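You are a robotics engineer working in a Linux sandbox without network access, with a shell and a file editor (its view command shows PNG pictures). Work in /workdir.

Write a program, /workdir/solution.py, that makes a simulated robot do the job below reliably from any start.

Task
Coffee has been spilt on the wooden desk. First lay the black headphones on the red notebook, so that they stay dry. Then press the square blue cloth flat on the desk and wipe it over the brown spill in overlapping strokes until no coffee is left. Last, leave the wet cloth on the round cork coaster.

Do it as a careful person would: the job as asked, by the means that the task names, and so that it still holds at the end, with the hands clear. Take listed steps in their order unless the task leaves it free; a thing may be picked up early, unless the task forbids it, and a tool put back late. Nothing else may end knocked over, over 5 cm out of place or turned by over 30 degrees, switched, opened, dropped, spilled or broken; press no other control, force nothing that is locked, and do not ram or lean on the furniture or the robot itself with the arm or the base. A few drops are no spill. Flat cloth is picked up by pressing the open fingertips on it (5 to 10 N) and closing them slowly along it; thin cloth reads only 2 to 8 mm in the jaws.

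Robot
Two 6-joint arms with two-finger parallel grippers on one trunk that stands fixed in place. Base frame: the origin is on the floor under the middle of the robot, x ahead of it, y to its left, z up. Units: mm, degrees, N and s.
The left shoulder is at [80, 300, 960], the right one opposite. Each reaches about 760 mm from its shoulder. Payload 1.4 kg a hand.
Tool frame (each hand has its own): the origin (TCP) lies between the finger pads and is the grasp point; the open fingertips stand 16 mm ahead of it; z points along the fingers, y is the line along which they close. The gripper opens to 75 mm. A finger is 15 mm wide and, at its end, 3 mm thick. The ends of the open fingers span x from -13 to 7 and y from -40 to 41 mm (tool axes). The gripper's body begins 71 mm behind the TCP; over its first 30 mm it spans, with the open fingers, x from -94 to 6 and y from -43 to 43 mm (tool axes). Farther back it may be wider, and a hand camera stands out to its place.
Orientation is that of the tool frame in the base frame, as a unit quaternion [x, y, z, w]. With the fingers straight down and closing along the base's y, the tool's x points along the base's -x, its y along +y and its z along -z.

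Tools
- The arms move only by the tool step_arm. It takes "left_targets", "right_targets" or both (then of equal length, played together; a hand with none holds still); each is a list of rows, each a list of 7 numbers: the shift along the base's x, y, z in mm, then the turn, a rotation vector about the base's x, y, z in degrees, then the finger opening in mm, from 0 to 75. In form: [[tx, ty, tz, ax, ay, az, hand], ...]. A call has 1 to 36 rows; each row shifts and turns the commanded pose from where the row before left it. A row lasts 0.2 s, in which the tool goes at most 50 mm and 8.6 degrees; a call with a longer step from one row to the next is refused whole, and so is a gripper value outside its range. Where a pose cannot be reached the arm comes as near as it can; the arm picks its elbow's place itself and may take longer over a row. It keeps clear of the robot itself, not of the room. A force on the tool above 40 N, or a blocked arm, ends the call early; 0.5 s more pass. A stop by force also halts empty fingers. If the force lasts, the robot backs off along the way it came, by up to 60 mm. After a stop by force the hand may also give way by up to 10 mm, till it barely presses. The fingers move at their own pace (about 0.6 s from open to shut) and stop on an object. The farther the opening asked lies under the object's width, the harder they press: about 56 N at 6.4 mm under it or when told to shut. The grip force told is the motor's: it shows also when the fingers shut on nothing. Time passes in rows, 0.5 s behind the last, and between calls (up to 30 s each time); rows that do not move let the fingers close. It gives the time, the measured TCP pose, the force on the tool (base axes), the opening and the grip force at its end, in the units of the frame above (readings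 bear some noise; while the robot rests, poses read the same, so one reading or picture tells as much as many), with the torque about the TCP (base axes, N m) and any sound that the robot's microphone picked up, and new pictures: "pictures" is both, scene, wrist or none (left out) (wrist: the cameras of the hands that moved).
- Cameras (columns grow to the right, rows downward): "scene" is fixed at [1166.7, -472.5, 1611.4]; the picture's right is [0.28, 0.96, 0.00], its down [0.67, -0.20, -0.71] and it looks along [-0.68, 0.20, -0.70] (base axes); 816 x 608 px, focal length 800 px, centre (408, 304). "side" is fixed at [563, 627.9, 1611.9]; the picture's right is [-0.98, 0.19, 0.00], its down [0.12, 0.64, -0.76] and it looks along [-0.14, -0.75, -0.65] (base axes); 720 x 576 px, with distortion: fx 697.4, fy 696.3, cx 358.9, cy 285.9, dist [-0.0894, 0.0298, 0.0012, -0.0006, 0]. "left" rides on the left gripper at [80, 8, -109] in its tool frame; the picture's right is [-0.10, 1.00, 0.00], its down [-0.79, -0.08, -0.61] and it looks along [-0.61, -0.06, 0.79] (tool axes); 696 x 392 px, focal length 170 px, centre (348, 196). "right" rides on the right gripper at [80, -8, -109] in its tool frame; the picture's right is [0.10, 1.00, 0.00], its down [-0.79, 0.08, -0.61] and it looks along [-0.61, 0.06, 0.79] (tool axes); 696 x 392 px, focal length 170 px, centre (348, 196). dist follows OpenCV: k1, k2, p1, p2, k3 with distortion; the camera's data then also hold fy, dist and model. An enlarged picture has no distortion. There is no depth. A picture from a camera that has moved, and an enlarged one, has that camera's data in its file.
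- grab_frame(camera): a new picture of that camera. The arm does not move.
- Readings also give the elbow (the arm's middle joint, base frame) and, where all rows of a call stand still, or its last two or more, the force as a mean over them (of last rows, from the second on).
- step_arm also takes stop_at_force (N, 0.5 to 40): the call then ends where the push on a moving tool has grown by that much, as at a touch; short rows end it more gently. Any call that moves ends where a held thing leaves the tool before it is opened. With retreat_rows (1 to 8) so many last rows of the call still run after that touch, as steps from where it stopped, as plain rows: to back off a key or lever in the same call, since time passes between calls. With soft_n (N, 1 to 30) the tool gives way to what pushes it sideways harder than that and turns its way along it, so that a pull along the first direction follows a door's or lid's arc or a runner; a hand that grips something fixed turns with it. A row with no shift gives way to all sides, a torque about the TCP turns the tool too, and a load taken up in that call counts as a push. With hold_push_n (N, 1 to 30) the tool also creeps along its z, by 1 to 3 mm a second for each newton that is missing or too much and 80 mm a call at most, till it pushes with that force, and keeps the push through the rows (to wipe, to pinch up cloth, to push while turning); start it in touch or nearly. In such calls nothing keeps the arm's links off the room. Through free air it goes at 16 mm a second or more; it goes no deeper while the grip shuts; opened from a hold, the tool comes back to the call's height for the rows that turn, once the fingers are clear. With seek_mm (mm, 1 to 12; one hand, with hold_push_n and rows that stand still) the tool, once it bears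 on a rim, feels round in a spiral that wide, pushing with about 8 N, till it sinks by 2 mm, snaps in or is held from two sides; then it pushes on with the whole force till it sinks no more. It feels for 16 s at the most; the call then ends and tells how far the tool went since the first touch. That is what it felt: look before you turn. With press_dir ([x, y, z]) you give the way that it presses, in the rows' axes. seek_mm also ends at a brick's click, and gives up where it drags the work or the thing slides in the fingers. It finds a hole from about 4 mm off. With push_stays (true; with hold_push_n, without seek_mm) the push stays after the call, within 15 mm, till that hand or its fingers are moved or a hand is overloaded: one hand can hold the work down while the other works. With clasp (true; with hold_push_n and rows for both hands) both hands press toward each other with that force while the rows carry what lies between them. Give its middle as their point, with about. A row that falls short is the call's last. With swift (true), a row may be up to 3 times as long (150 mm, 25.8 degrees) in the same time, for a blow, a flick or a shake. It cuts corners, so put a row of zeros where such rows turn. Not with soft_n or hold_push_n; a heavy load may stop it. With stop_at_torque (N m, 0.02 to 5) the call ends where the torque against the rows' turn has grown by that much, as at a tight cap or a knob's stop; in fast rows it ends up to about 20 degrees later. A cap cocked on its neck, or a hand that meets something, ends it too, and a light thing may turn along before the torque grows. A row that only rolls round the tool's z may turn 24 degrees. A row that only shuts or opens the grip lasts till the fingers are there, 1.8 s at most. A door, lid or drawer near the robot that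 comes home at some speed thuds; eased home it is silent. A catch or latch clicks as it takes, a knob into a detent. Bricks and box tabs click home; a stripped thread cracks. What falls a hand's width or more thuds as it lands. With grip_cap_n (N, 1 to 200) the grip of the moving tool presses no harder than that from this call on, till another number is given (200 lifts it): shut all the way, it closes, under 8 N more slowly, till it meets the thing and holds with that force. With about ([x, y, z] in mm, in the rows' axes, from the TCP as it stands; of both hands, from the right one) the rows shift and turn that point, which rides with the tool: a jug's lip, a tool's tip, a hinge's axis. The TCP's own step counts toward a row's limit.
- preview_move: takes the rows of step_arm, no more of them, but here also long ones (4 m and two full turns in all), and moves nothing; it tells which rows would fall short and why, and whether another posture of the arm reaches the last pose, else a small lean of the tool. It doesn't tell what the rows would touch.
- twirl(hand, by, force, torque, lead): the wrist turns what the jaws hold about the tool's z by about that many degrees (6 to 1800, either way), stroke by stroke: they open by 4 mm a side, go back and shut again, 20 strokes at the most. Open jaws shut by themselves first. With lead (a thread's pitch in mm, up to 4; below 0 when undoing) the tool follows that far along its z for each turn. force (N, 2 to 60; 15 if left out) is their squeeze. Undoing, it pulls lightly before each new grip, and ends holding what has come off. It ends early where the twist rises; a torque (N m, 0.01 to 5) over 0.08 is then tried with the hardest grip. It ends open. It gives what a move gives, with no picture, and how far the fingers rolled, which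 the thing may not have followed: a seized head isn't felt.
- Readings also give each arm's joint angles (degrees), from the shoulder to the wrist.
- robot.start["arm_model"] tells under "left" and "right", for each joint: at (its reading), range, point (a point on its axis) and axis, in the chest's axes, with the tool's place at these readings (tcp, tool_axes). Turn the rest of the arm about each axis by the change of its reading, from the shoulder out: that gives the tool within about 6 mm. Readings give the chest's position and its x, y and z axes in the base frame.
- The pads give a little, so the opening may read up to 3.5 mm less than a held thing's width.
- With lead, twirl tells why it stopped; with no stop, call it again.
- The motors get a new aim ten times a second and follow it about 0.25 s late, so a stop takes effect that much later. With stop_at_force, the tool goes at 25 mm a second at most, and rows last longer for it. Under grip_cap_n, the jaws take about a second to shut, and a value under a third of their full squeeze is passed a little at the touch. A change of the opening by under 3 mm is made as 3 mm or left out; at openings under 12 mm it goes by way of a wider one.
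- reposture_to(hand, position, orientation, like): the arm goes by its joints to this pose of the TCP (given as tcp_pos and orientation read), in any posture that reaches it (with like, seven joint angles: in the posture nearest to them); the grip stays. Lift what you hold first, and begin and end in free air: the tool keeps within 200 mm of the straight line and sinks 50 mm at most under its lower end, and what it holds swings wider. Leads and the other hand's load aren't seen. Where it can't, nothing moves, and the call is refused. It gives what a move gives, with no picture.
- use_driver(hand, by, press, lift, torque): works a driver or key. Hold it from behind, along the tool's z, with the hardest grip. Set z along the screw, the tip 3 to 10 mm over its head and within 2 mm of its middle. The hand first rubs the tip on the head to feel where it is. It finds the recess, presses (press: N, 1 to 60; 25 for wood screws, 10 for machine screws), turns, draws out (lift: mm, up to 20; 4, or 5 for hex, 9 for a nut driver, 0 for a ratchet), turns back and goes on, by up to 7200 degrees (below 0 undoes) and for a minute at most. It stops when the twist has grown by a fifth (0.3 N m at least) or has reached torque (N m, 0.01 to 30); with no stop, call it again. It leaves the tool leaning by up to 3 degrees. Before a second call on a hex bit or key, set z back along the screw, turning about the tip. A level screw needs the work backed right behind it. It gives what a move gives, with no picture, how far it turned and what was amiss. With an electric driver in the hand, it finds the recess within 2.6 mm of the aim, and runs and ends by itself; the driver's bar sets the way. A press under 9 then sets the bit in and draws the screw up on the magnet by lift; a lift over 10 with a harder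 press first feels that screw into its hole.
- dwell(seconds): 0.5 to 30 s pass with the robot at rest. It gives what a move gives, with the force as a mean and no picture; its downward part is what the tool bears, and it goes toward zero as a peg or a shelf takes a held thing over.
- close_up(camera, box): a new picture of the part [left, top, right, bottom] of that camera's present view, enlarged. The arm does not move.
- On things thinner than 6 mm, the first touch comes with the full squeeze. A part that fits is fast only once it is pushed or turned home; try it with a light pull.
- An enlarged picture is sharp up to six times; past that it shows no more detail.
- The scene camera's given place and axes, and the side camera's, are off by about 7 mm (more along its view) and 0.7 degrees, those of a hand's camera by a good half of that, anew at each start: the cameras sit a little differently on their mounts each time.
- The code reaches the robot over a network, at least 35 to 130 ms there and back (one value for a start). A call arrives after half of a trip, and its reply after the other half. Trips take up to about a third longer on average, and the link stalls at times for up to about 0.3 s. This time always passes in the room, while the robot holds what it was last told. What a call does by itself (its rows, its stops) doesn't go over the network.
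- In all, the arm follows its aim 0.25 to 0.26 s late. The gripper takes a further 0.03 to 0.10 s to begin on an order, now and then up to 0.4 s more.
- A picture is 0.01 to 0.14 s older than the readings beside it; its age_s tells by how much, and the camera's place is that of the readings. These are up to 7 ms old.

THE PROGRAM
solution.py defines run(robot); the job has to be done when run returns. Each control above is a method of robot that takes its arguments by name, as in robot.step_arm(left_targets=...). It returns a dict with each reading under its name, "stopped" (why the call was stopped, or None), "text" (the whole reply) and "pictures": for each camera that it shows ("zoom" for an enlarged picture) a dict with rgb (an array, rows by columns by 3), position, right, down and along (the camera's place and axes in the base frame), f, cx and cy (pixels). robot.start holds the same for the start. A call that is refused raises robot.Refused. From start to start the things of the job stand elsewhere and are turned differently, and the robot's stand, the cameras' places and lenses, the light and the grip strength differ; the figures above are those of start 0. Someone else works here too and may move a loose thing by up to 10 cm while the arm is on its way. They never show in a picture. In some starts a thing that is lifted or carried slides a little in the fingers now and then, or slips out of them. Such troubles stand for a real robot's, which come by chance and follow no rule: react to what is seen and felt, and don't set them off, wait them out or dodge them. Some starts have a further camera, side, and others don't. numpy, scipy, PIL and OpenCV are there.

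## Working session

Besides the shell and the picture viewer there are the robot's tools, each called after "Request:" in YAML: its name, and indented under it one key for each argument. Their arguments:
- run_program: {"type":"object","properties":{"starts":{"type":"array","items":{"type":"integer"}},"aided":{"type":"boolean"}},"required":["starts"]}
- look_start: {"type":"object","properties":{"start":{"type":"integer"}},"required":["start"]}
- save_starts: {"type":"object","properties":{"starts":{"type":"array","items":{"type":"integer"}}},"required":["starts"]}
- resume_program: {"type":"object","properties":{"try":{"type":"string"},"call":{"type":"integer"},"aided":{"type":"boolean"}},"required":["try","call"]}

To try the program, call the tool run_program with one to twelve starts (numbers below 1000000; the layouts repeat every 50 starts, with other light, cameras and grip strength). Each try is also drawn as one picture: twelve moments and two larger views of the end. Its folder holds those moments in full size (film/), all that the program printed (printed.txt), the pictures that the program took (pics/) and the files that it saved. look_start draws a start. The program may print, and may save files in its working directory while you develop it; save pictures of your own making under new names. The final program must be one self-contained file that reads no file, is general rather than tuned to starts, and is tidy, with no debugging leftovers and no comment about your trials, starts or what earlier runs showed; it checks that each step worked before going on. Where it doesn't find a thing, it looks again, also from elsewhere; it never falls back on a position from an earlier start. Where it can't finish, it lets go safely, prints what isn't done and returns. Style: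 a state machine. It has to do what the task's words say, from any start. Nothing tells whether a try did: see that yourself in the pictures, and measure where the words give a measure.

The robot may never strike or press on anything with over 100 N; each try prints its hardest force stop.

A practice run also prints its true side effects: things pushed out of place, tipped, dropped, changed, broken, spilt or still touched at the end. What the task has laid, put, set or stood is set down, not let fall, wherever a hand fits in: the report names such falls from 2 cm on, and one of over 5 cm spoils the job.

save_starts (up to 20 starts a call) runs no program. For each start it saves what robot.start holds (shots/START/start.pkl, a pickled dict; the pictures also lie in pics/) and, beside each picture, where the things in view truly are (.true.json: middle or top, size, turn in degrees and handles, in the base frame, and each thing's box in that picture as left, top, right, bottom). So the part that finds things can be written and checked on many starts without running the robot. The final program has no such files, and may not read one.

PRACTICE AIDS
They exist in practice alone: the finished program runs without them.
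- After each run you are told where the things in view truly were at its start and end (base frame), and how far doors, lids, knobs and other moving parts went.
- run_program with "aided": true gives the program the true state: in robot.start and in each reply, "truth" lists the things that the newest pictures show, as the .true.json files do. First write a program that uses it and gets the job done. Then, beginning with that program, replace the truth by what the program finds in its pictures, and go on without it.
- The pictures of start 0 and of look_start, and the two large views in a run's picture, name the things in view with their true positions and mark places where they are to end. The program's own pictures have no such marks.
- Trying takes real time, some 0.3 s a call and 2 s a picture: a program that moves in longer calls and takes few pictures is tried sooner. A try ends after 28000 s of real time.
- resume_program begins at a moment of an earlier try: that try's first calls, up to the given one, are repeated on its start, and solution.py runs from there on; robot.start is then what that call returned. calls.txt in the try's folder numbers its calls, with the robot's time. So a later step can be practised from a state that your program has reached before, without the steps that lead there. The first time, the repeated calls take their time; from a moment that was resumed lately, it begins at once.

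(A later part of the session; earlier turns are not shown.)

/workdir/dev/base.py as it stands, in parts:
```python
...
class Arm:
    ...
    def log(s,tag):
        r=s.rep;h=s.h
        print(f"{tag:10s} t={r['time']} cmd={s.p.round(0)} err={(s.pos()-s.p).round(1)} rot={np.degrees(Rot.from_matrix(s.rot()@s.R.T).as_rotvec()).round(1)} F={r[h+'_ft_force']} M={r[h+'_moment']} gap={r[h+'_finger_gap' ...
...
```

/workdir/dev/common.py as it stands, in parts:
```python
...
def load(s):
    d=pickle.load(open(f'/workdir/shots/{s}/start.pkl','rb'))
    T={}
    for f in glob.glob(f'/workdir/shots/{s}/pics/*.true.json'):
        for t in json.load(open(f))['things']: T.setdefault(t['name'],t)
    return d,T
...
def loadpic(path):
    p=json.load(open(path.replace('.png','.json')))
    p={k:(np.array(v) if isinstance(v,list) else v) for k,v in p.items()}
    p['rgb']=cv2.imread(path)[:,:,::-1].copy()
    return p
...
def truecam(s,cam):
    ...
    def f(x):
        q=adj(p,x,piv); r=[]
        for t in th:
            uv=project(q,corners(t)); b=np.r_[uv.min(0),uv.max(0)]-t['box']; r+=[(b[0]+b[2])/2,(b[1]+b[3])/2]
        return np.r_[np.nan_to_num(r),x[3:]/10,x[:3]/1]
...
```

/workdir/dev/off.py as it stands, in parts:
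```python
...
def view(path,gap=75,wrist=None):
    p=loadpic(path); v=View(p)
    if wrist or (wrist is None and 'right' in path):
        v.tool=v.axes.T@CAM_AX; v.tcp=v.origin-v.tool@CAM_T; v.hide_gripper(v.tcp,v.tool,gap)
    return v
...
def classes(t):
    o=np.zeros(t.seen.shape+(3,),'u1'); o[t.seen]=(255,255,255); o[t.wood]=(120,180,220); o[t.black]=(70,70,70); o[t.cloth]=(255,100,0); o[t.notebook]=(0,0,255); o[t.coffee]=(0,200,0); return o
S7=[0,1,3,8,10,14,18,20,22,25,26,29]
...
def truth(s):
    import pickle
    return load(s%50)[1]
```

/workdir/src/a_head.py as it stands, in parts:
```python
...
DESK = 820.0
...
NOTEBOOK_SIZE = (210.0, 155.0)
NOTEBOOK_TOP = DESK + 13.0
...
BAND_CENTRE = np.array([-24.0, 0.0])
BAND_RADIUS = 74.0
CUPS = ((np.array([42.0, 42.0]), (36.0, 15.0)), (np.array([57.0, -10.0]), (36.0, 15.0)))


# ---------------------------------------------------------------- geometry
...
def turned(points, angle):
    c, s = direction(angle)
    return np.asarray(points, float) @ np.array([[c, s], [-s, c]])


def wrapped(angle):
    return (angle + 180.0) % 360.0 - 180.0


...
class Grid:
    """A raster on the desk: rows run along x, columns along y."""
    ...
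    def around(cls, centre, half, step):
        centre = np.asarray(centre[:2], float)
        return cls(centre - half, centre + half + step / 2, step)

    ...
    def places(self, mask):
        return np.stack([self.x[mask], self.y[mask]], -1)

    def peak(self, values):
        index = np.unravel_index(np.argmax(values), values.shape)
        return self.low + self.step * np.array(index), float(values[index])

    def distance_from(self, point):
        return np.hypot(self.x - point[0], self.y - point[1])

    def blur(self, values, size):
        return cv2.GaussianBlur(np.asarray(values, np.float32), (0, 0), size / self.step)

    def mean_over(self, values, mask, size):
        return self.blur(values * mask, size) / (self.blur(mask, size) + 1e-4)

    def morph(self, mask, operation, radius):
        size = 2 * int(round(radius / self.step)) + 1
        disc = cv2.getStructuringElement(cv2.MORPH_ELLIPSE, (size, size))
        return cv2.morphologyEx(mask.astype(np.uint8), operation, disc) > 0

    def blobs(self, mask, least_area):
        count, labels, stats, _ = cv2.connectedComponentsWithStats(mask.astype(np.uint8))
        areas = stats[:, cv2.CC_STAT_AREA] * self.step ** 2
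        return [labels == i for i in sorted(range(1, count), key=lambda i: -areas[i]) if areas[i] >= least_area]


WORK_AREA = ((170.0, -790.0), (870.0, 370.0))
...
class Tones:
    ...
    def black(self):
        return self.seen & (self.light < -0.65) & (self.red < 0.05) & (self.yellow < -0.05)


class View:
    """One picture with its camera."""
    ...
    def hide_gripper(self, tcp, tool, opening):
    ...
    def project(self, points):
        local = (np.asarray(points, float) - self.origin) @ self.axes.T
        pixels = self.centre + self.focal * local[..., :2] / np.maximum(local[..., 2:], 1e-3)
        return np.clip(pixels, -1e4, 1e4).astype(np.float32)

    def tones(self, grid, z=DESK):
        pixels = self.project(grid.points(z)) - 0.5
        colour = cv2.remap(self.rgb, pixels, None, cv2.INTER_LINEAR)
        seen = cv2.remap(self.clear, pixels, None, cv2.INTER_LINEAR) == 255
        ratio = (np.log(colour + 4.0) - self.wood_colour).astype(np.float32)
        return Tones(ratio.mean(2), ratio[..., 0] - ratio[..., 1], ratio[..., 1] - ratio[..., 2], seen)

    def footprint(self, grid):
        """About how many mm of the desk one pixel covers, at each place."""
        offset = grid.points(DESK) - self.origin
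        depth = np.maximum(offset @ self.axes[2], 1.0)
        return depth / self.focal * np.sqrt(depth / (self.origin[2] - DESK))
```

View /workdir/out/a.png

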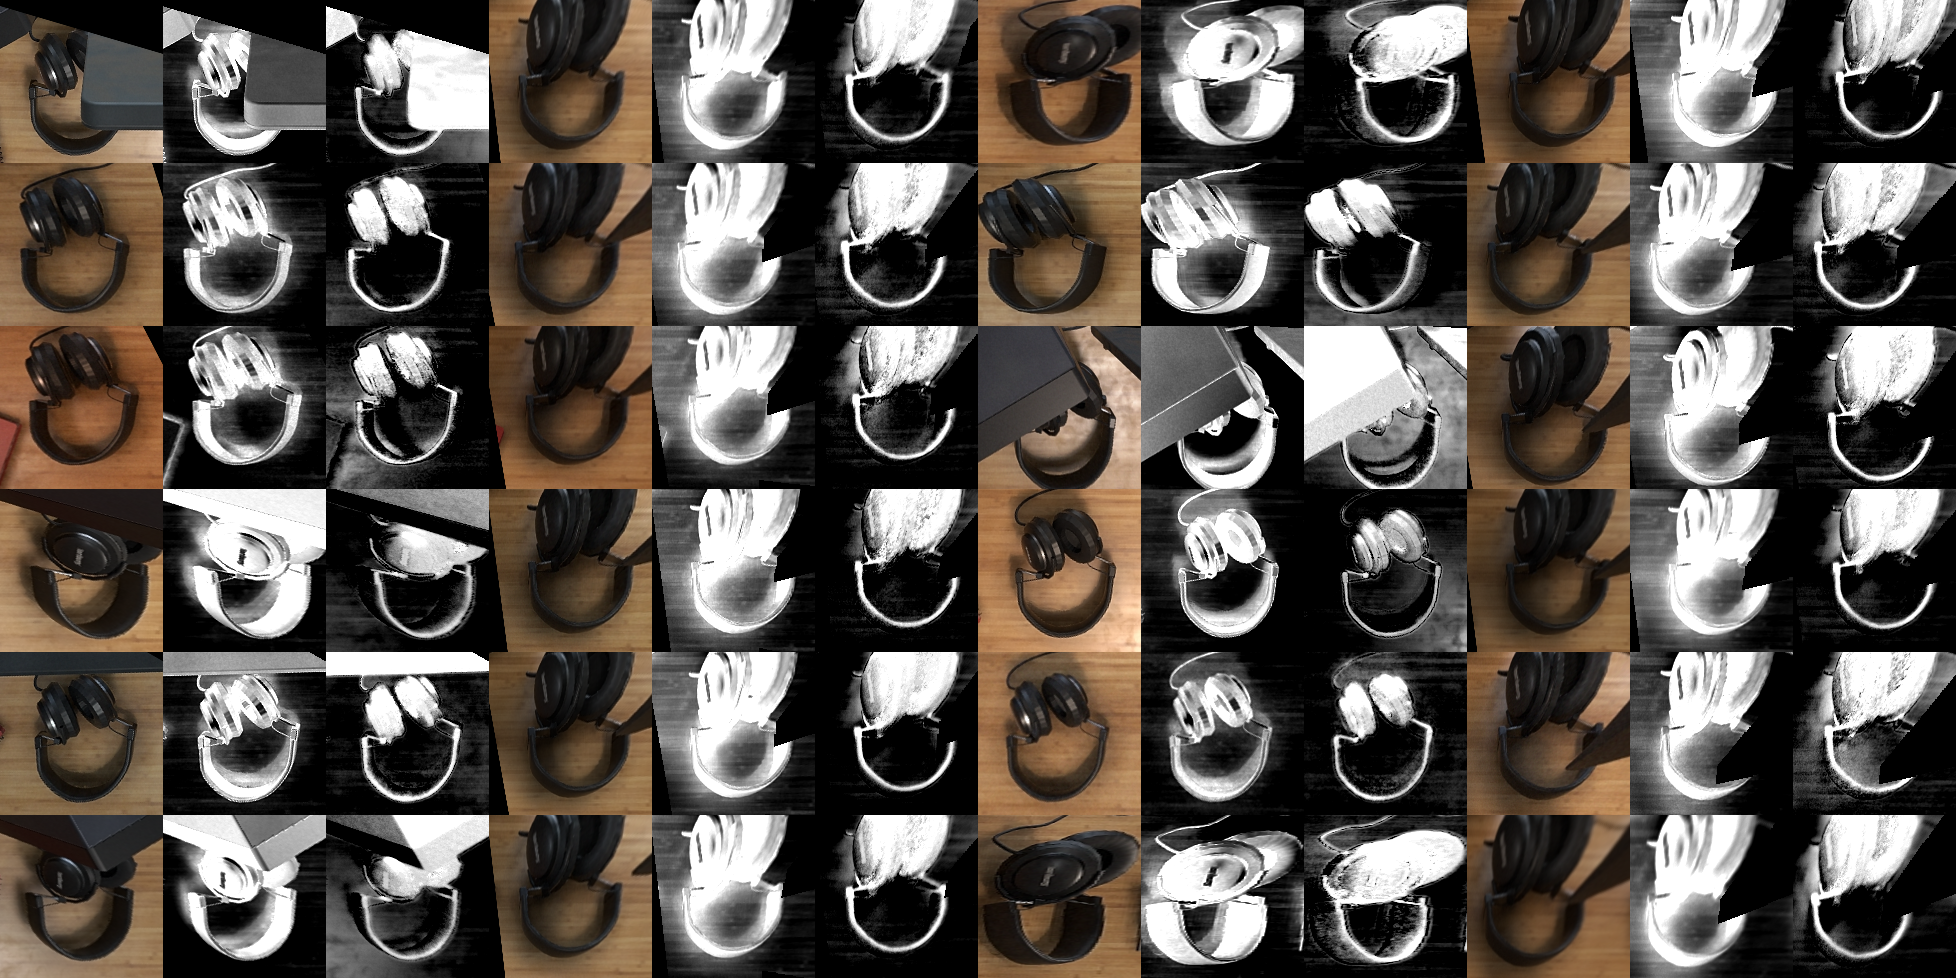

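```bash
cd /workdir/src; python - <<'E'
s=open('a_head.py').read()
s=s.replace('''        return self.seen & (self.light < -0.65) & (self.red < 0.05) & (self.yellow < -0.05)
''','''        """From 0 to 1: how dark and colourless a place is."""
        return self.seen * np.clip((-self.red - self.yellow - 0.08) / 0.35, 0, 1) * \\
            np.clip((-self.light - 0.25) / 0.4, 0, 1) * (self.red < 0.03) * ~self.cloth
''')
s=s.replace("BAND_RADIUS = 74.0\n","BAND_RADIUS = 74.0\nBAND_HEIGHT = 34.0\nCUP_HEIGHT = 60.0\n")
open('a_head.py','w').write(s)
E
cat > c_find.py <<'E'


# ---------------------------------------------------------------- finding things

@dataclass
class Found:
    centre: np.ndarray
    heading: float = 0.0
    score: float = 0.0
    points: np.ndarray = None


def balanced(plus, minus):
    plus, minus = np.asarray(plus, np.float32), np.asarray(minus, np.float32)
    return plus / plus.sum() - minus / minus.sum()


def best_fit(grid, maps, shape, headings, half):
    """Slide and turn a shape over maps of evidence; shape(x, y) gives one array of weights for each map."""
    patch = Grid.around((0, 0), grid.step * np.ceil(half / grid.step), grid.step)
    fits = []
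    for heading in headings:
        local = turned(np.stack([patch.x, patch.y], -1), -heading)
        scores = sum(cv2.filter2D(np.asarray(evidence, np.float32), -1, weights, borderType=cv2.BORDER_CONSTANT)
                     for evidence, weights in zip(maps, shape(local[..., 0], local[..., 1])))
        centre, score = grid.peak(scores)
        fits.append(Found(centre, float(wrapped(heading)), score))
    return max(fits, key=lambda fit: fit.score)


def search(evidence, shape, half, period, near=None, within=150.0):
    """A coarse fit over the desk or round a place, then a fine one; evidence(grid) gives the maps."""
    grid = Grid(*WORK_AREA, 4.0) if near is None else Grid.around(near, within + half, 4.0)
    rough = best_fit(grid, evidence(grid), shape, np.arange(0, period, 10.0), half)
    grid = Grid.around(rough.centre, half + 20, 1.5)
    return best_fit(grid, evidence(grid), shape, rough.heading + np.arange(-12, 13, 2.0), half)


def averaged(values, weights):
    return sum(v * w for v, w in zip(values, weights)) / np.maximum(sum(weights), 1e-6)


def find_headphones(views, floor=DESK, near=None):
    """Fits the arc of the band's upper edge and the two cups; the heading points from band to cups."""
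    def evidence(grid):
        layers = [[view.tones(grid, floor + height) for view in views] for height in (BAND_HEIGHT, CUP_HEIGHT)]
        return [averaged([t.black - 0.3 for t in layer], [1.0 * t.seen for t in layer]) for layer in layers]

    def shape(x, y):
        off = np.abs(np.hypot(x - BAND_CENTRE[0], y - BAND_CENTRE[1]) - BAND_RADIUS)
        arc, beyond = x < -8, (x > 14) & (x < 45) & (y < -50)
        band = balanced(arc & (off < 4), arc & (off > 9) & (off < 20) | beyond & (off < 6))
        cups = sum((((x - c[0]) / a) ** 2 + ((y - c[1]) / b) ** 2 < 1) for c, (a, b) in CUPS)
        return 0.7 * band, 0.3 * balanced(cups, (np.hypot(x + 45, y) < 25) | (np.hypot(x - 50, y + 85) < 20))

    found = search(evidence, shape, 125.0, 360, near)
    return found if found.score > 0.0 else None


def find_notebook(views, near=None):
    """Fits the cover's rectangle; what is neither red nor wood may hide it and counts for nothing."""
    def evidence(grid):
        layer = [view.tones(grid, NOTEBOOK_TOP) for view in views]
        return [averaged([1.0 * t.notebook - t.wood for t in layer], [1.0 * (t.notebook | t.wood) for t in layer])]

    def shape(x, y):
        outside = np.maximum(np.abs(x) - NOTEBOOK_SIZE[0] / 2, np.abs(y) - NOTEBOOK_SIZE[1] / 2)
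        cover = np.clip(0.5 - outside / 2, 0, 1) * (1 + 2 * (outside > -20))
        return [balanced(cover, np.clip(0.5 + outside / 2, 0, 1) * (outside < 25)) * 0.5]

    found = search(evidence, shape, 165.0, 180, near)
    length, width = NOTEBOOK_SIZE
    corners = np.array([[1, 1], [1, -1], [-1, -1], [-1, 1]]) * [length / 2, width / 2]
    found.points = found.centre + turned(corners, found.heading)
    return found if found.score > 0.0 else None


def find_cloth(views):
    """The largest patch of the cloth's blue that does not stand up from the desk."""
    grid = Grid(*WORK_AREA, 3.0)
    layer = [view.tones(grid, DESK + 3) for view in views]
    votes = sum(1.0 * t.cloth - t.wood for t in layer)
    blue = grid.morph(grid.morph(votes > 0, cv2.MORPH_CLOSE, 6), cv2.MORPH_OPEN, 12)
    for blob in grid.blobs(blue, 3000):
        points = grid.places(blob)
        if points.mean(0)[0] < WORK_AREA[1][0] - 200:
            return Found(points.mean(0), score=len(points) * grid.step ** 2, points=points)
    return None


def find_spill(views):
    """The largest brown patch that has wood round it."""
    grid = Grid(*WORK_AREA, 2.0)
    layer = [view.tones(grid) for view in views]
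    wood = np.any([t.wood for t in layer], 0)
    brown = sum(1.0 * t.coffee - 0.5 * t.wood for t in layer) > 0
    brown = grid.morph(grid.morph(grid.blur(brown, 2) > 0.5, cv2.MORPH_CLOSE, 6), cv2.MORPH_OPEN, 4)
    for blob in grid.blobs(brown, 600):
        rim = grid.morph(blob, cv2.MORPH_DILATE, 16) & ~grid.morph(blob, cv2.MORPH_DILATE, 6)
        if wood[rim].mean() > 0.6 and grid.morph(blob, cv2.MORPH_ERODE, 10).any():
            points = grid.places(blob)
            return Found(points.mean(0), score=len(points) * grid.step ** 2, points=points)
    return None
E
cd ../dev; sed -i 's/o\[t.black\]=/o[t.black>.5]=/' off.py; cat > t.py <<'E'
from off import *
import time,pickle
V=pickle.load(open('V.pkl','rb'))
from common import truecam,project
def toscene(s,P):
    # where a true point appears in the desk frame
    d,T=load(s); q=truecam(s,'scene'); p=d['pictures']['scene']; uv=project(q,np.array(P,float))
    ray=(uv[0]-p['cx'])/p['f']*p['right']+(uv[1]-p['cy'])/p['f']*p['down']+p['along']
    return (p['position']+ray*(P[2]-p['position'][2])/ray[2])[:2]
TT={}
for s in range(30):
    T=truth(s); TT[s]={k:toscene(s,T[k]['centre'][:2]+[z]) for k,z in(('headphones',850),('notebook',833),('coaster',826),('cleaning cloth',821)) if k in T}; TT[s]['nbyaw']=T['notebook']['yaw']
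pickle.dump(TT,open('TT.pkl','wb'))
def e(f,c,h=0,per=360): return 'None' if f is None else f'{str(f.centre-c):13s} {(f.heading-h+per/2)%per-per/2:4.0f} {f.score:.2f}'
for s in S7:
    t=time.time()
    print(f'{s:2d}',*[e(find_headphones([V[s,n] for n in ns_]),TT[s]['headphones'])+' |' for ns_ in(['scene'],['005'],['scene','005'],['010'])],round(time.time()-t,1))
for s in S7:
    print(f'{s:2d}',*[e(find_notebook([V[s,n] for n in ns_]),TT[s]['notebook'],TT[s]['nbyaw']+90,180)+' |' for ns_ in(['scene'],['scene','005'],['008'])],e(find_cloth([V[s,'scene'],V[s,'005']]),TT[s]['cleaning cloth']),e(find_spill([V[s,'scene'],V[s,'005']]),TT[s]['cleaning cloth']))
E
python t.py
```

```text
 0 [-17.7 -22.2]  -82 0.62 | [ 0.8 -3.7]     -2 0.42 | [3.8 0.3]       -2 0.51 | [6.3 5.8]        0 0.84 | 1.1
 1 [0.6 4.8]      -10 0.78 | [-7.4 -0.7]     -2 0.46 | [-1.9  2.3]     -8 0.52 | [0.6 4.8]        0 0.76 | 1.1
 3 [-2.4 -5.3]     -8 0.77 | [-9.4 -5.3]      0 0.34 | [-3.9 -6.8]     -8 0.63 | [0.1 2.7]        4 0.77 | 1.1
 8 [-1.3 -5.1]     -4 0.74 | [-2.3  6.9]      2 0.61 | [-0.8 -3.6]    -10 0.61 | [1.7 2.9]        0 0.75 | 1.2
10 [-0.6 -3.7]     -8 0.64 | [-3.1 -3.7]      0 0.56 | [-0.6 -2.7]     -2 0.57 | [0.9 0.3]       -2 0.68 | 1.4
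14 [2.2 0.9]       -8 0.63 | [-0.3  2.4]     -2 0.69 | [0.7 3.9]        0 0.65 | [2.2 2.4]       -4 0.79 | 1.3
18 [2.5 5.1]       -4 0.63 | [-67.  505.6] -110 0.36 | [-0.   1.1]     -6 0.47 | [ 1.5 -0.9]     -8 0.73 | 1.2
20 [ 1.3 -2.5]     -8 0.62 | [-1.2 -5. ]      0 0.56 | [ 0.3 -5. ]     -6 0.53 | [ 2.8 -1.5]     -2 0.73 | 1.3
22 [4.2 0.4]       -2 0.71 | [ -4.8 -10.1]   -8 0.47 | [2.7 0.4]        0 0.60 | [2.7 0.4]        0 0.71 | 1.3
25 [2.8 1.7]       -4 0.68 | [ 1.3 -0.8]      0 0.41 | [2.8 0.2]       -4 0.62 | [2.8 1.7]       -2 0.58 | 1.3
26 [4.3 2.1]       -2 0.68 | [-2.2  2.6]      2 0.47 | [1.8 2.6]        0 0.53 | [4.3 2.6]        0 0.73 | 1.3
29 [5.2 2.8]      -20 0.54 | [-2.8 -3.7]     -8 0.40 | [ 2.2 -0.2]    -14 0.43 | [3.7 2.8]       -4 0.59 | 1.3
 0 [3.3 0.1]       -1 0.65 | [0.8 0.1]       -1 0.65 | [-3.2  0.1]     -1 0.70 | [ 1.  -2.8]      0 39879.00 [  42.6 -279.5]    0 4792.00
 1 [2.1 2.7]        0 0.87 | [2.1 1.2]        0 0.89 | [-0.4  0.2]      0 0.90 | [-0.3 -4.5]      0 39294.00 [  47.9 -284.9]    0 4948.00
 3 [-0.2 -0.1]      1 0.90 | [ 0.3 -1.6]      1 0.89 | [-6.7  0.9]      1 0.89 | [ 0.  -2.5]      0 40320.00 [  49.2 -284.4]    0 4648.00
 8 [ 1.  -1.9]     -2 0.88 | [-0.  -1.9]     -2 0.87 | [-5.5  3.6]     -2 0.70 | [ 0.1 -3.9]      0 39744.00 [  47.4 -280.6]    0 4664.00
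10 [ 4.1 -6.6]      0 0.89 | [ 1.1 -6.6]      0 0.90 | [-1.4 -2.6]      0 0.80 | [ 0.6 -5.5]      0 37692.00 [  47.9 -278.7]    0 4468.00
14 [-0.9 -1.6]     -1 0.54 | [-7.4  1.4]      1 0.56 | [-1.9 -1.6]     -1 0.86 | [ 0.9 -0.4]      0 42804.00 [  50.8 -286.5]    0 5492.00
18 [3.2 3.2]        0 0.91 | [3.2 1.7]        2 0.91 | [-1.8 -3.3]      0 0.88 | [ 0.9 -0.2]      0 40572.00 [  49.1 -282.5]    0 4684.00
20 [ 1.1 -0.6]     -1 0.83 | [ 1.1 -2.1]     -1 0.82 | [-4.4 -2.1]     -1 0.92 | [-0.2 -1.6]      0 39141.00 [  45.1 -277.3]    0 4948.00
22 [ 4.  -1.1]      2 0.83 | [ 3.  -1.1]      0 0.87 | [-4.  -0.1]      0 0.65 | [ 0.7 -2.3]      0 38808.00 [  49.9 -273.3]    0 4752.00
25 [ 2.9 -4.4]      0 0.89 | [ 3.4 -3.9]      0 0.86 | [-3.6 -1.4]      0 0.48 | [ 0.4 -2.5]      0 39771.00 [  47.7 -280.3]    0 4672.00
26 [2.5 3.3]        0 0.92 | [3.  3.3]        0 0.88 | [-4.   0.3]      0 0.68 | [ 0.2 -3.6]      0 38088.00 [  48.9 -276.9]    0 4264.00
29 [ 1.7 10.1]     -1 0.88 | [0.2 9.1]       -1 0.88 | [-2.3  3.6]     -1 0.89 | [0.2 2.6]        0 38457.00 [  46.8 -267.9]    0 4412.00
```

```bash
cd /workdir/src; cat >> c_find.py <<'E'


def speckle(view, grid):
    """How grainy each wood-coloured place is in all directions, against the rest; wood varies only across."""
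    tones = view.tones(grid, COASTER_TOP)
    usable = grid.morph(grid.blur(tones.wood, 2.5) > 0.55, cv2.MORPH_ERODE, 5) & tones.seen
    usable &= view.footprint(grid) < 3.0
    if usable.sum() * grid.step ** 2 < 5000:
        return np.zeros_like(tones.light), np.zeros_like(tones.light)
    gx, gy = np.gradient(grid.blur(tones.light, 0.9) - grid.blur(tones.light, 3.0))
    xx, xy, yy = (grid.mean_over(v, usable, 3.0) for v in (gx * gx, gx * gy, gy * gy))
    least = 0.5 * np.log(np.maximum((xx + yy) / 2 - np.hypot((xx - yy) / 2, xy), 1e-8))
    return np.clip(least - np.median(least[usable]), -0.5, 1.5), usable / view.footprint(grid) ** 2


def find_coaster(views, near=None):
    """The speckled disc with plain wood round it."""
    grid = Grid(*WORK_AREA, 1.0) if near is None else Grid.around(near, 220.0, 1.0)
    values, weights = zip(*(speckle(view, grid) for view in views))
    coarse = Grid(grid.low, grid.low + grid.x.shape, 2.0)
    grainy, known = averaged(values, weights)[::2, ::2], (sum(weights) > 0)[::2, ::2]
    radius = Grid.around((0, 0), 76.0, 2.0).distance_from((0, 0))

    def mean(area):
        area = area.astype(np.float32)
        total, count = (cv2.filter2D(v.astype(np.float32), -1, area, borderType=cv2.BORDER_CONSTANT)
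                        for v in (grainy * known, known))
        return total / np.maximum(count, 0.6 * area.sum())

    inside = mean(radius < COASTER_RADIUS)
    centre, score = coarse.peak(inside - np.maximum(mean((radius > COASTER_RADIUS + 4) & (radius < 76)), 0))
    return Found(centre, score=score) if score > 0.0 else None
E
cd ../dev; cat > t.py <<'E'
from off import *
import time,pickle
V=pickle.load(open('V.pkl','rb'));TT=pickle.load(open('TT.pkl','rb'))
def e(f,c): return 'None' if f is None else f'{str((f.centre-c).round()):11s} {f.score:.2f}'
def second(views,c):
    vs=[]
    for v in views:
        v=copy.copy(v); v.clear=v.clear.copy(); a=np.radians(np.arange(0,360,10))
        cv2.fillConvexPoly(v.clear,cv2.convexHull(v.project(np.c_[c[0]+62*np.cos(a),c[1]+62*np.sin(a),0*a+824]).astype('i4')),0); vs.append(v)
    f=find_coaster(vs); return f'({f.score:.2f})' if f else '(0)'
print(*[f"{s}:{e(find_coaster([View(load(s)[0]['pictures']['scene'])]),TT[s]['coaster'])}" for s in range(30)],sep=' | ')
for s in S7:
    d=f'../runs/007_start{s}/pics/'; sc=V[s,'scene']; c=TT[s]['coaster']
    z=[View(loadpic(d+n+'_zoom.png'),sc) for n in('003','004')]
    w=V[s,'005']; wz=view(d+'006_zoom.png'); wz.origin=w.origin; raw=view(d+'005_right.png'); wz.axes=wz.axes@raw.axes.T@w.axes; wz.hide_gripper(raw.tcp+w.origin-raw.origin,w.axes.T@CAM_AX,75)
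    t=time.time()
    print(f'{s:2d}',*[e(find_coaster(vs),c)+second(vs,c)+' |' for vs in([sc],z,[w],[wz],[V[s,'007']])],round(time.time()-t,1))
E
python t.py
```

```text
0:[ 7. -2.]   1.31 | 1:[-1.  2.]   1.27 | 2:[ 8. -3.]   1.14 | 3:[ 0. -3.]   1.31 | 4:[3. 9.]     1.36 | 5:[ 8. -3.]   1.31 | 6:[ 3. -1.]   1.15 | 7:[ 3. -1.]   1.25 | 8:[  5. -12.] 1.16 | 9:[2. 1.]     1.49 | 10:[ 4. -6.]   1.15 | 11:[ 6. -3.]   1.38 | 12:[ 7. -0.]   1.31 | 13:[5. 3.]     1.44 | 14:[13.  1.]   1.25 | 15:[ 8. -3.]   1.16 | 16:[5. 0.]     1.38 | 17:[ 3. -2.]   1.22 | 18:[ 1. -1.]   1.15 | 19:[ 7. -2.]   1.27 | 20:[12. -1.]   1.05 | 21:[ 4. 10.]   1.16 | 22:[ 7. -1.]   1.35 | 23:[7. 0.]     1.49 | 24:[ 6. -1.]   1.29 | 25:[1. 4.]     0.89 | 26:[4. 7.]     1.46 | 27:[ 1. -2.]   1.31 | 28:[ 8. -6.]   1.09 | 29:[1. 3.]     1.24
 0 [ 9. -2.]   1.29(0.31) | [ 1. -4.]   1.35(0.30) | [-219.  -52.] 0.24(0.24) | [-15. -12.] 1.24(0.23) | [-1.  2.]   1.21(0.28) | 1.5
 1 [ 1. -0.]   1.26(0.38) | [-3. -4.]   1.38(0.17) | [-35.  -4.] 0.78(0.23) | [-11.  -0.] 1.31(0.17) | [-7.  2.]   1.30(0.30) | 1.5
 3 [ 0. -3.]   1.26(0.46) | [ 0. -3.]   1.35(0.24) | [-22.   1.] 0.68(0.26) | [-18.   9.] 0.99(0.16) | [-6. -1.]   1.21(0.22) | 1.5
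 8 [  5. -10.] 1.15(0.43) | [  5. -10.] 1.25(0.34) | [ 3. -2.]   1.20(0.34) | [ 1. -2.]   1.34(0.25) | [3. 0.]     1.36(0.27) | 1.5
10 [ 4. -6.]   1.17(0.49) | [ 2. -4.]   1.33(0.14) | [ 0. -2.]   1.23(0.22) | [ 0. -2.]   1.42(0.23) | [0. 2.]     1.23(0.30) | 1.6
14 [13.  3.]   1.25(0.31) | [-3. -1.]   1.22(0.18) | [7. 1.]     1.23(0.30) | [7. 1.]     1.41(0.20) | [5. 3.]     1.33(0.24) | 1.6
18 [ 1. -1.]   1.11(0.43) | [-7.  3.]   1.38(0.26) | [-5. -3.]   1.06(0.25) | [-5. -1.]   1.29(0.16) | [-1.  1.]   1.45(0.21) | 1.6
20 [12. -1.]   1.03(0.45) | [-4. -5.]   1.24(0.39) | [ 4. -1.]   1.13(0.27) | [ 4. -3.]   1.29(0.20) | [2. 5.]     1.40(0.34) | 1.6
22 [ 7. -1.]   1.36(0.29) | [ 1. -3.]   1.38(0.25) | [-1.  3.]   1.13(0.34) | [-1.  3.]   1.20(0.19) | [-35.   1.] 0.68(0.27) | 1.6
25 [1. 2.]     0.86(0.34) | [-7. 12.]   0.98(0.20) | [-5. -2.]   0.92(0.26) | [-3. -2.]   1.22(0.19) | [1. 2.]     1.43(0.21) | 1.6
26 [4. 5.]     1.43(0.43) | [ 0. -1.]   1.42(0.48) | [-2.  1.]   1.25(0.25) | [-4.  1.]   1.42(0.18) | [ 4. 13.]   0.42(0.32) | 1.6
29 [1. 1.]     1.28(0.35) | [-1.  1.]   1.41(0.17) | [-5.  1.]   0.79(0.36) | [-3.  1.]   1.23(0.22) | [1. 3.]     1.28(0.41) | 1.7
```

```bash
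cd /workdir; for s in 13 9; do grep -v cloth runs/006_start$s/printed.txt | cut -c1-190 | sed 's/stop=None//' | head -14; done; grep -h TEXT runs/*/printed.txt | cut -c1-420 | head -5; sed -n 1,14p runs/005_start21/printed.txt | cut -c1-190
```

```text
spill [ 438. -140.  820.] 50 40 5 8
tilt 26
via        t=2.5 cmd=[ 300. -100.  950.] err=[-2.9 -2.4  0.4] rot=[ 0.4  0.4 -0.8] F=[-4.5, -4.1, -2.3] M=[0.02, 0.02, -0.03] gap=50.0 gf=0.1 
above      t=4.9 cmd=[413. 128. 856.] err=[4.  1.  6.4] rot=[ 0.2 -1.1 -0. ] F=[-5.9, -8.4, 0.4] M=[0.0, -0.01, 0.0] gap=50.0 gf=0.0 
near       t=6.1 cmd=[413. 128. 839.] err=[ 1.4  1.  -0.2] rot=[-0.  -0.7  0. ] F=[2.8, 2.3, 2.1] M=[-0.1, 0.01, -0.04] gap=50.0 gf=0.0 
press      t=7.9 cmd=[413. 128. 839.] err=[ 3.6  5.  -3.9] rot=[ 1.3 -1.2  0.2] F=[4.9, 4.7, 5.6] M=[-0.08, 0.06, -0.01] gap=50.0 gf=0.1 
pinch      t=10.8 cmd=[413. 128. 839.] err=[ 6.5 13.6 -6.9] rot=[ 3.6 -2.2  0.4] F=[-8.2, -9.6, 6.1] M=[0.13, -0.03, 0.06] gap=0.0 gf=41.1 
slide      t=13.8 cmd=[413. -10. 839.] err=[22.4 42.1 -4.5] rot=[ 8.6 -7.   1.6] F=[2.8, 4.7, 9.4] M=[0.23, -0.07, -0.02] gap=0.0 gf=40.9 
onto       t=18.0 cmd=[ 438. -150.  839.] err=[19.7 28.2 -4.3] rot=[ 4.3 -5.6  1.7] F=[1.8, 4.8, 8.9] M=[0.06, -0.1, -0.01] gap=0.0 gf=41.0 
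soak       t=21.6 cmd=[ 438. -150.  839.] err=[19.4 27.8 -4.3] rot=[ 4.2 -5.5  1.7] F=[1.1, 5.8, 7.6] M=[0.07, -0.13, -0.02] gap=0.0 gf=41.3 
off        t=26.9 cmd=[438.  30. 839.] err=[ -0.8 -23.8 -20.1] rot=[-4.4  0.   0.2] F=[1.4, -0.2, 6.7] M=[-0.13, -0.08, 0.07] gap=0.0 gf=42.1 
back       t=29.6 cmd=[438. -90. 839.] err=[16.6 25.5 -3.7] rot=[ 5.2 -5.4  1.7] F=[2.0, 5.0, 6.9] M=[0.09, -0.13, -0.04] gap=0.0 gf=41.6 
strokes    t=43.0 cmd=[ 438. -200.  839.] err=[34.8 13.6 -5.7] rot=[ 3.6 -8.2  1.6] F=[7.8, 4.9, 5.6] M=[0.14, -0.04, 0.06] gap=0.0 gf=40.9 
off        t=49.5 cmd=[438.  30. 839.] err=[  2.  -24.3 -15.5] rot=[-4.  -1.1  0.2] F=[-4.2, -6.9, 5.8] M=[-0.09, -0.09, 0.08] gap=0.0 gf=41.2 
spill [ 384. -142.  820.] 50 40 5 16
tilt 16
via        t=2.7 cmd=[ 300. -100.  950.] err=[-2.3 -2.2 -0.4] rot=[ 0.1  0.1 -0.4] F=[-4.7, -5.3, -2.7] M=[0.01, -0.06, -0.06] gap=49.9 gf=0.1 
above      t=4.8 cmd=[363. 128. 856.] err=[2.4 0.4 6. ] rot=[ 0.  -0.5 -0.2] F=[-3.7, -6.0, 0.1] M=[-0.05, -0.01, -0.07] gap=49.9 gf=0.0 
near       t=6.0 cmd=[363. 128. 839.] err=[2.6 1.9 2.5] rot=[ 0.5 -0.7 -0.2] F=[3.8, 5.9, 1.5] M=[-0.09, 0.03, -0.09] gap=49.9 gf=0.0 
press      t=7.8 cmd=[363. 128. 839.] err=[ 1.6  1.3 -1.6] rot=[ 0.4 -0.6 -0.2] F=[4.3, 5.3, 7.8] M=[-0.06, 0.14, 0.03] gap=49.9 gf=0.1 
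pinch      t=11.8 cmd=[363. 128. 839.] err=[ 4.   9.3 -2.5] rot=[ 2.6 -1.2  0.1] F=[2.5, 2.1, 10.2] M=[0.0, 0.06, -0.01] gap=1.9 gf=56.0 
slide      t=14.8 cmd=[363. -12. 839.] err=[16.5 41.1 -1.8] rot=[ 8.9 -4.5  1.5] F=[2.8, 7.6, 9.5] M=[0.26, 0.09, -0.03] gap=1.9 gf=56.0 
onto       t=17.1 cmd=[ 384. -152.  839.] err=[20.9 31.1 -2.4] rot=[ 5.9 -5.1  1.2] F=[1.8, 4.6, 10.1] M=[0.2, 0.01, -0.03] gap=1.9 gf=55.7 
soak       t=20.7 cmd=[ 384. -152.  839.] err=[20.4 29.6 -1.9] rot=[ 5.8 -4.9  1.2] F=[1.3, 4.8, 7.1] M=[0.23, 0.03, -0.03] gap=1.9 gf=56.0 
off        t=23.7 cmd=[384.  28. 839.] err=[  6.4 -13.3   1.2] rot=[-2.2 -1.7  0. ] F=[-4.1, -9.3, 6.0] M=[0.04, -0.08, 0.03] gap=1.9 gf=55.4 
back       t=25.4 cmd=[384. -92. 839.] err=[17.2 28.8 -1.8] rot=[ 5.1 -4.6  1.2] F=[2.9, 6.8, 8.5] M=[0.03, 0.0, -0.09] gap=1.9 gf=56.6 
strokes    t=32.1 cmd=[ 384. -202.  839.] err=[31.5 18.4 -2.8] rot=[ 3.9 -6.8  1.2] F=[5.9, 3.1, 6.6] M=[0.11, 0.08, 0.03] gap=1.9 gf=56.0 
off        t=35.7 cmd=[384.  28. 839.] err=[  7.5 -15.3   0.7] rot=[-2.7 -2.   0. ] F=[-4.4, -7.6, 5.1] M=[-0.02, -0.14, 0.01] gap=1.9 gf=56.3 
   TEXT ["right joints allow a turn about the tool's z of: [20.0, -20.0]"]
   TEXT ["right joints allow a turn about the tool's z of: [120.0, -120.0]"]
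   TEXT ["right joints allow a turn about the tool's z of: [120.0, -120.0]"]
   TEXT ["right joints allow a turn about the tool's z of: [140.0, -100.0]"]
   TEXT ["right joints allow a turn about the tool's z of: [160.0, -80.0]"]
tilt 20
above      t=3.4 cmd=[ 602. -439.  924.] err=[-0.3  2.3  5.7] rot=[-0.2 -0.1 -0.2] F=[-11.8, 2.0, -3.1] M=[-0.04, -0.05, -0.04] gap=75.0 gf=0.1 stop=None
down       t=5.2 cmd=[ 625. -445.  858.] err=[-1.9 -1.3 -0.8] rot=[ 0.1  0.  -0.1] F=[-6.6, 2.3, -0.2] M=[0.01, 0.06, -0.03] gap=75.0 gf=0.0 stop=None
close      t=8.2 cmd=[ 625. -445.  858.] err=[-4.9 -1.7 -3.5] rot=[0.1 1.  0.2] F=[3.0, -0.6, 1.7] M=[0.09, 0.31, 0.01] gap=8.8 gf=58.6 stop=None
    hp [712.0, -442.0, 889.0] -87.0 16 [818.0, 960.0]
lift       t=9.6 cmd=[ 625. -445.  883.] err=[ -9.9   0.8 -16. ] rot=[0.7 3.2 0.2] F=[-10.2, 1.5, -4.7] M=[-0.06, 0.24, -0.01] gap=8.8 gf=58.1 stop=None
    hp [708.0, -441.0, 897.0] -87.0 14 [831.0, 964.0]
tilt 16
carry      t=13.1 cmd=[ 602. -176.  886.] err=[  0.8 -11.2   0. ] rot=[-0.6 -0.  -1.5] F=[-17.0, -6.7, -5.5] M=[-0.01, 0.22, -0.06] gap=8.8 gf=57.6 stop=None
    hp [695.0, -169.0, 917.0] -76.0 15 [848.0, 986.0]
lower      t=15.1 cmd=[ 602. -176.  856.] err=[ 3.5 -3.4 11.3] rot=[-0.6 -0.9 -0.7] F=[12.1, 2.7, 3.1] M=[-0.07, 0.4, -0.1] gap=8.8 gf=58.1 stop=None
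    hp [697.0, -161.0, 900.0] -75.0 15 [830.0, 970.0]
open       t=17.4 cmd=[ 602. -176.  856.] err=[11.9  3.  13.3] rot=[ 0.3 -3.4  0. ] F=[1.5, 0.0, 1.0] M=[-0.06, 0.26, -0.11] gap=12.9 gf=31.3 stop=None
    hp [714.0, -162.0, 879.0] -89.0 3 [832.0, 926.0]
```

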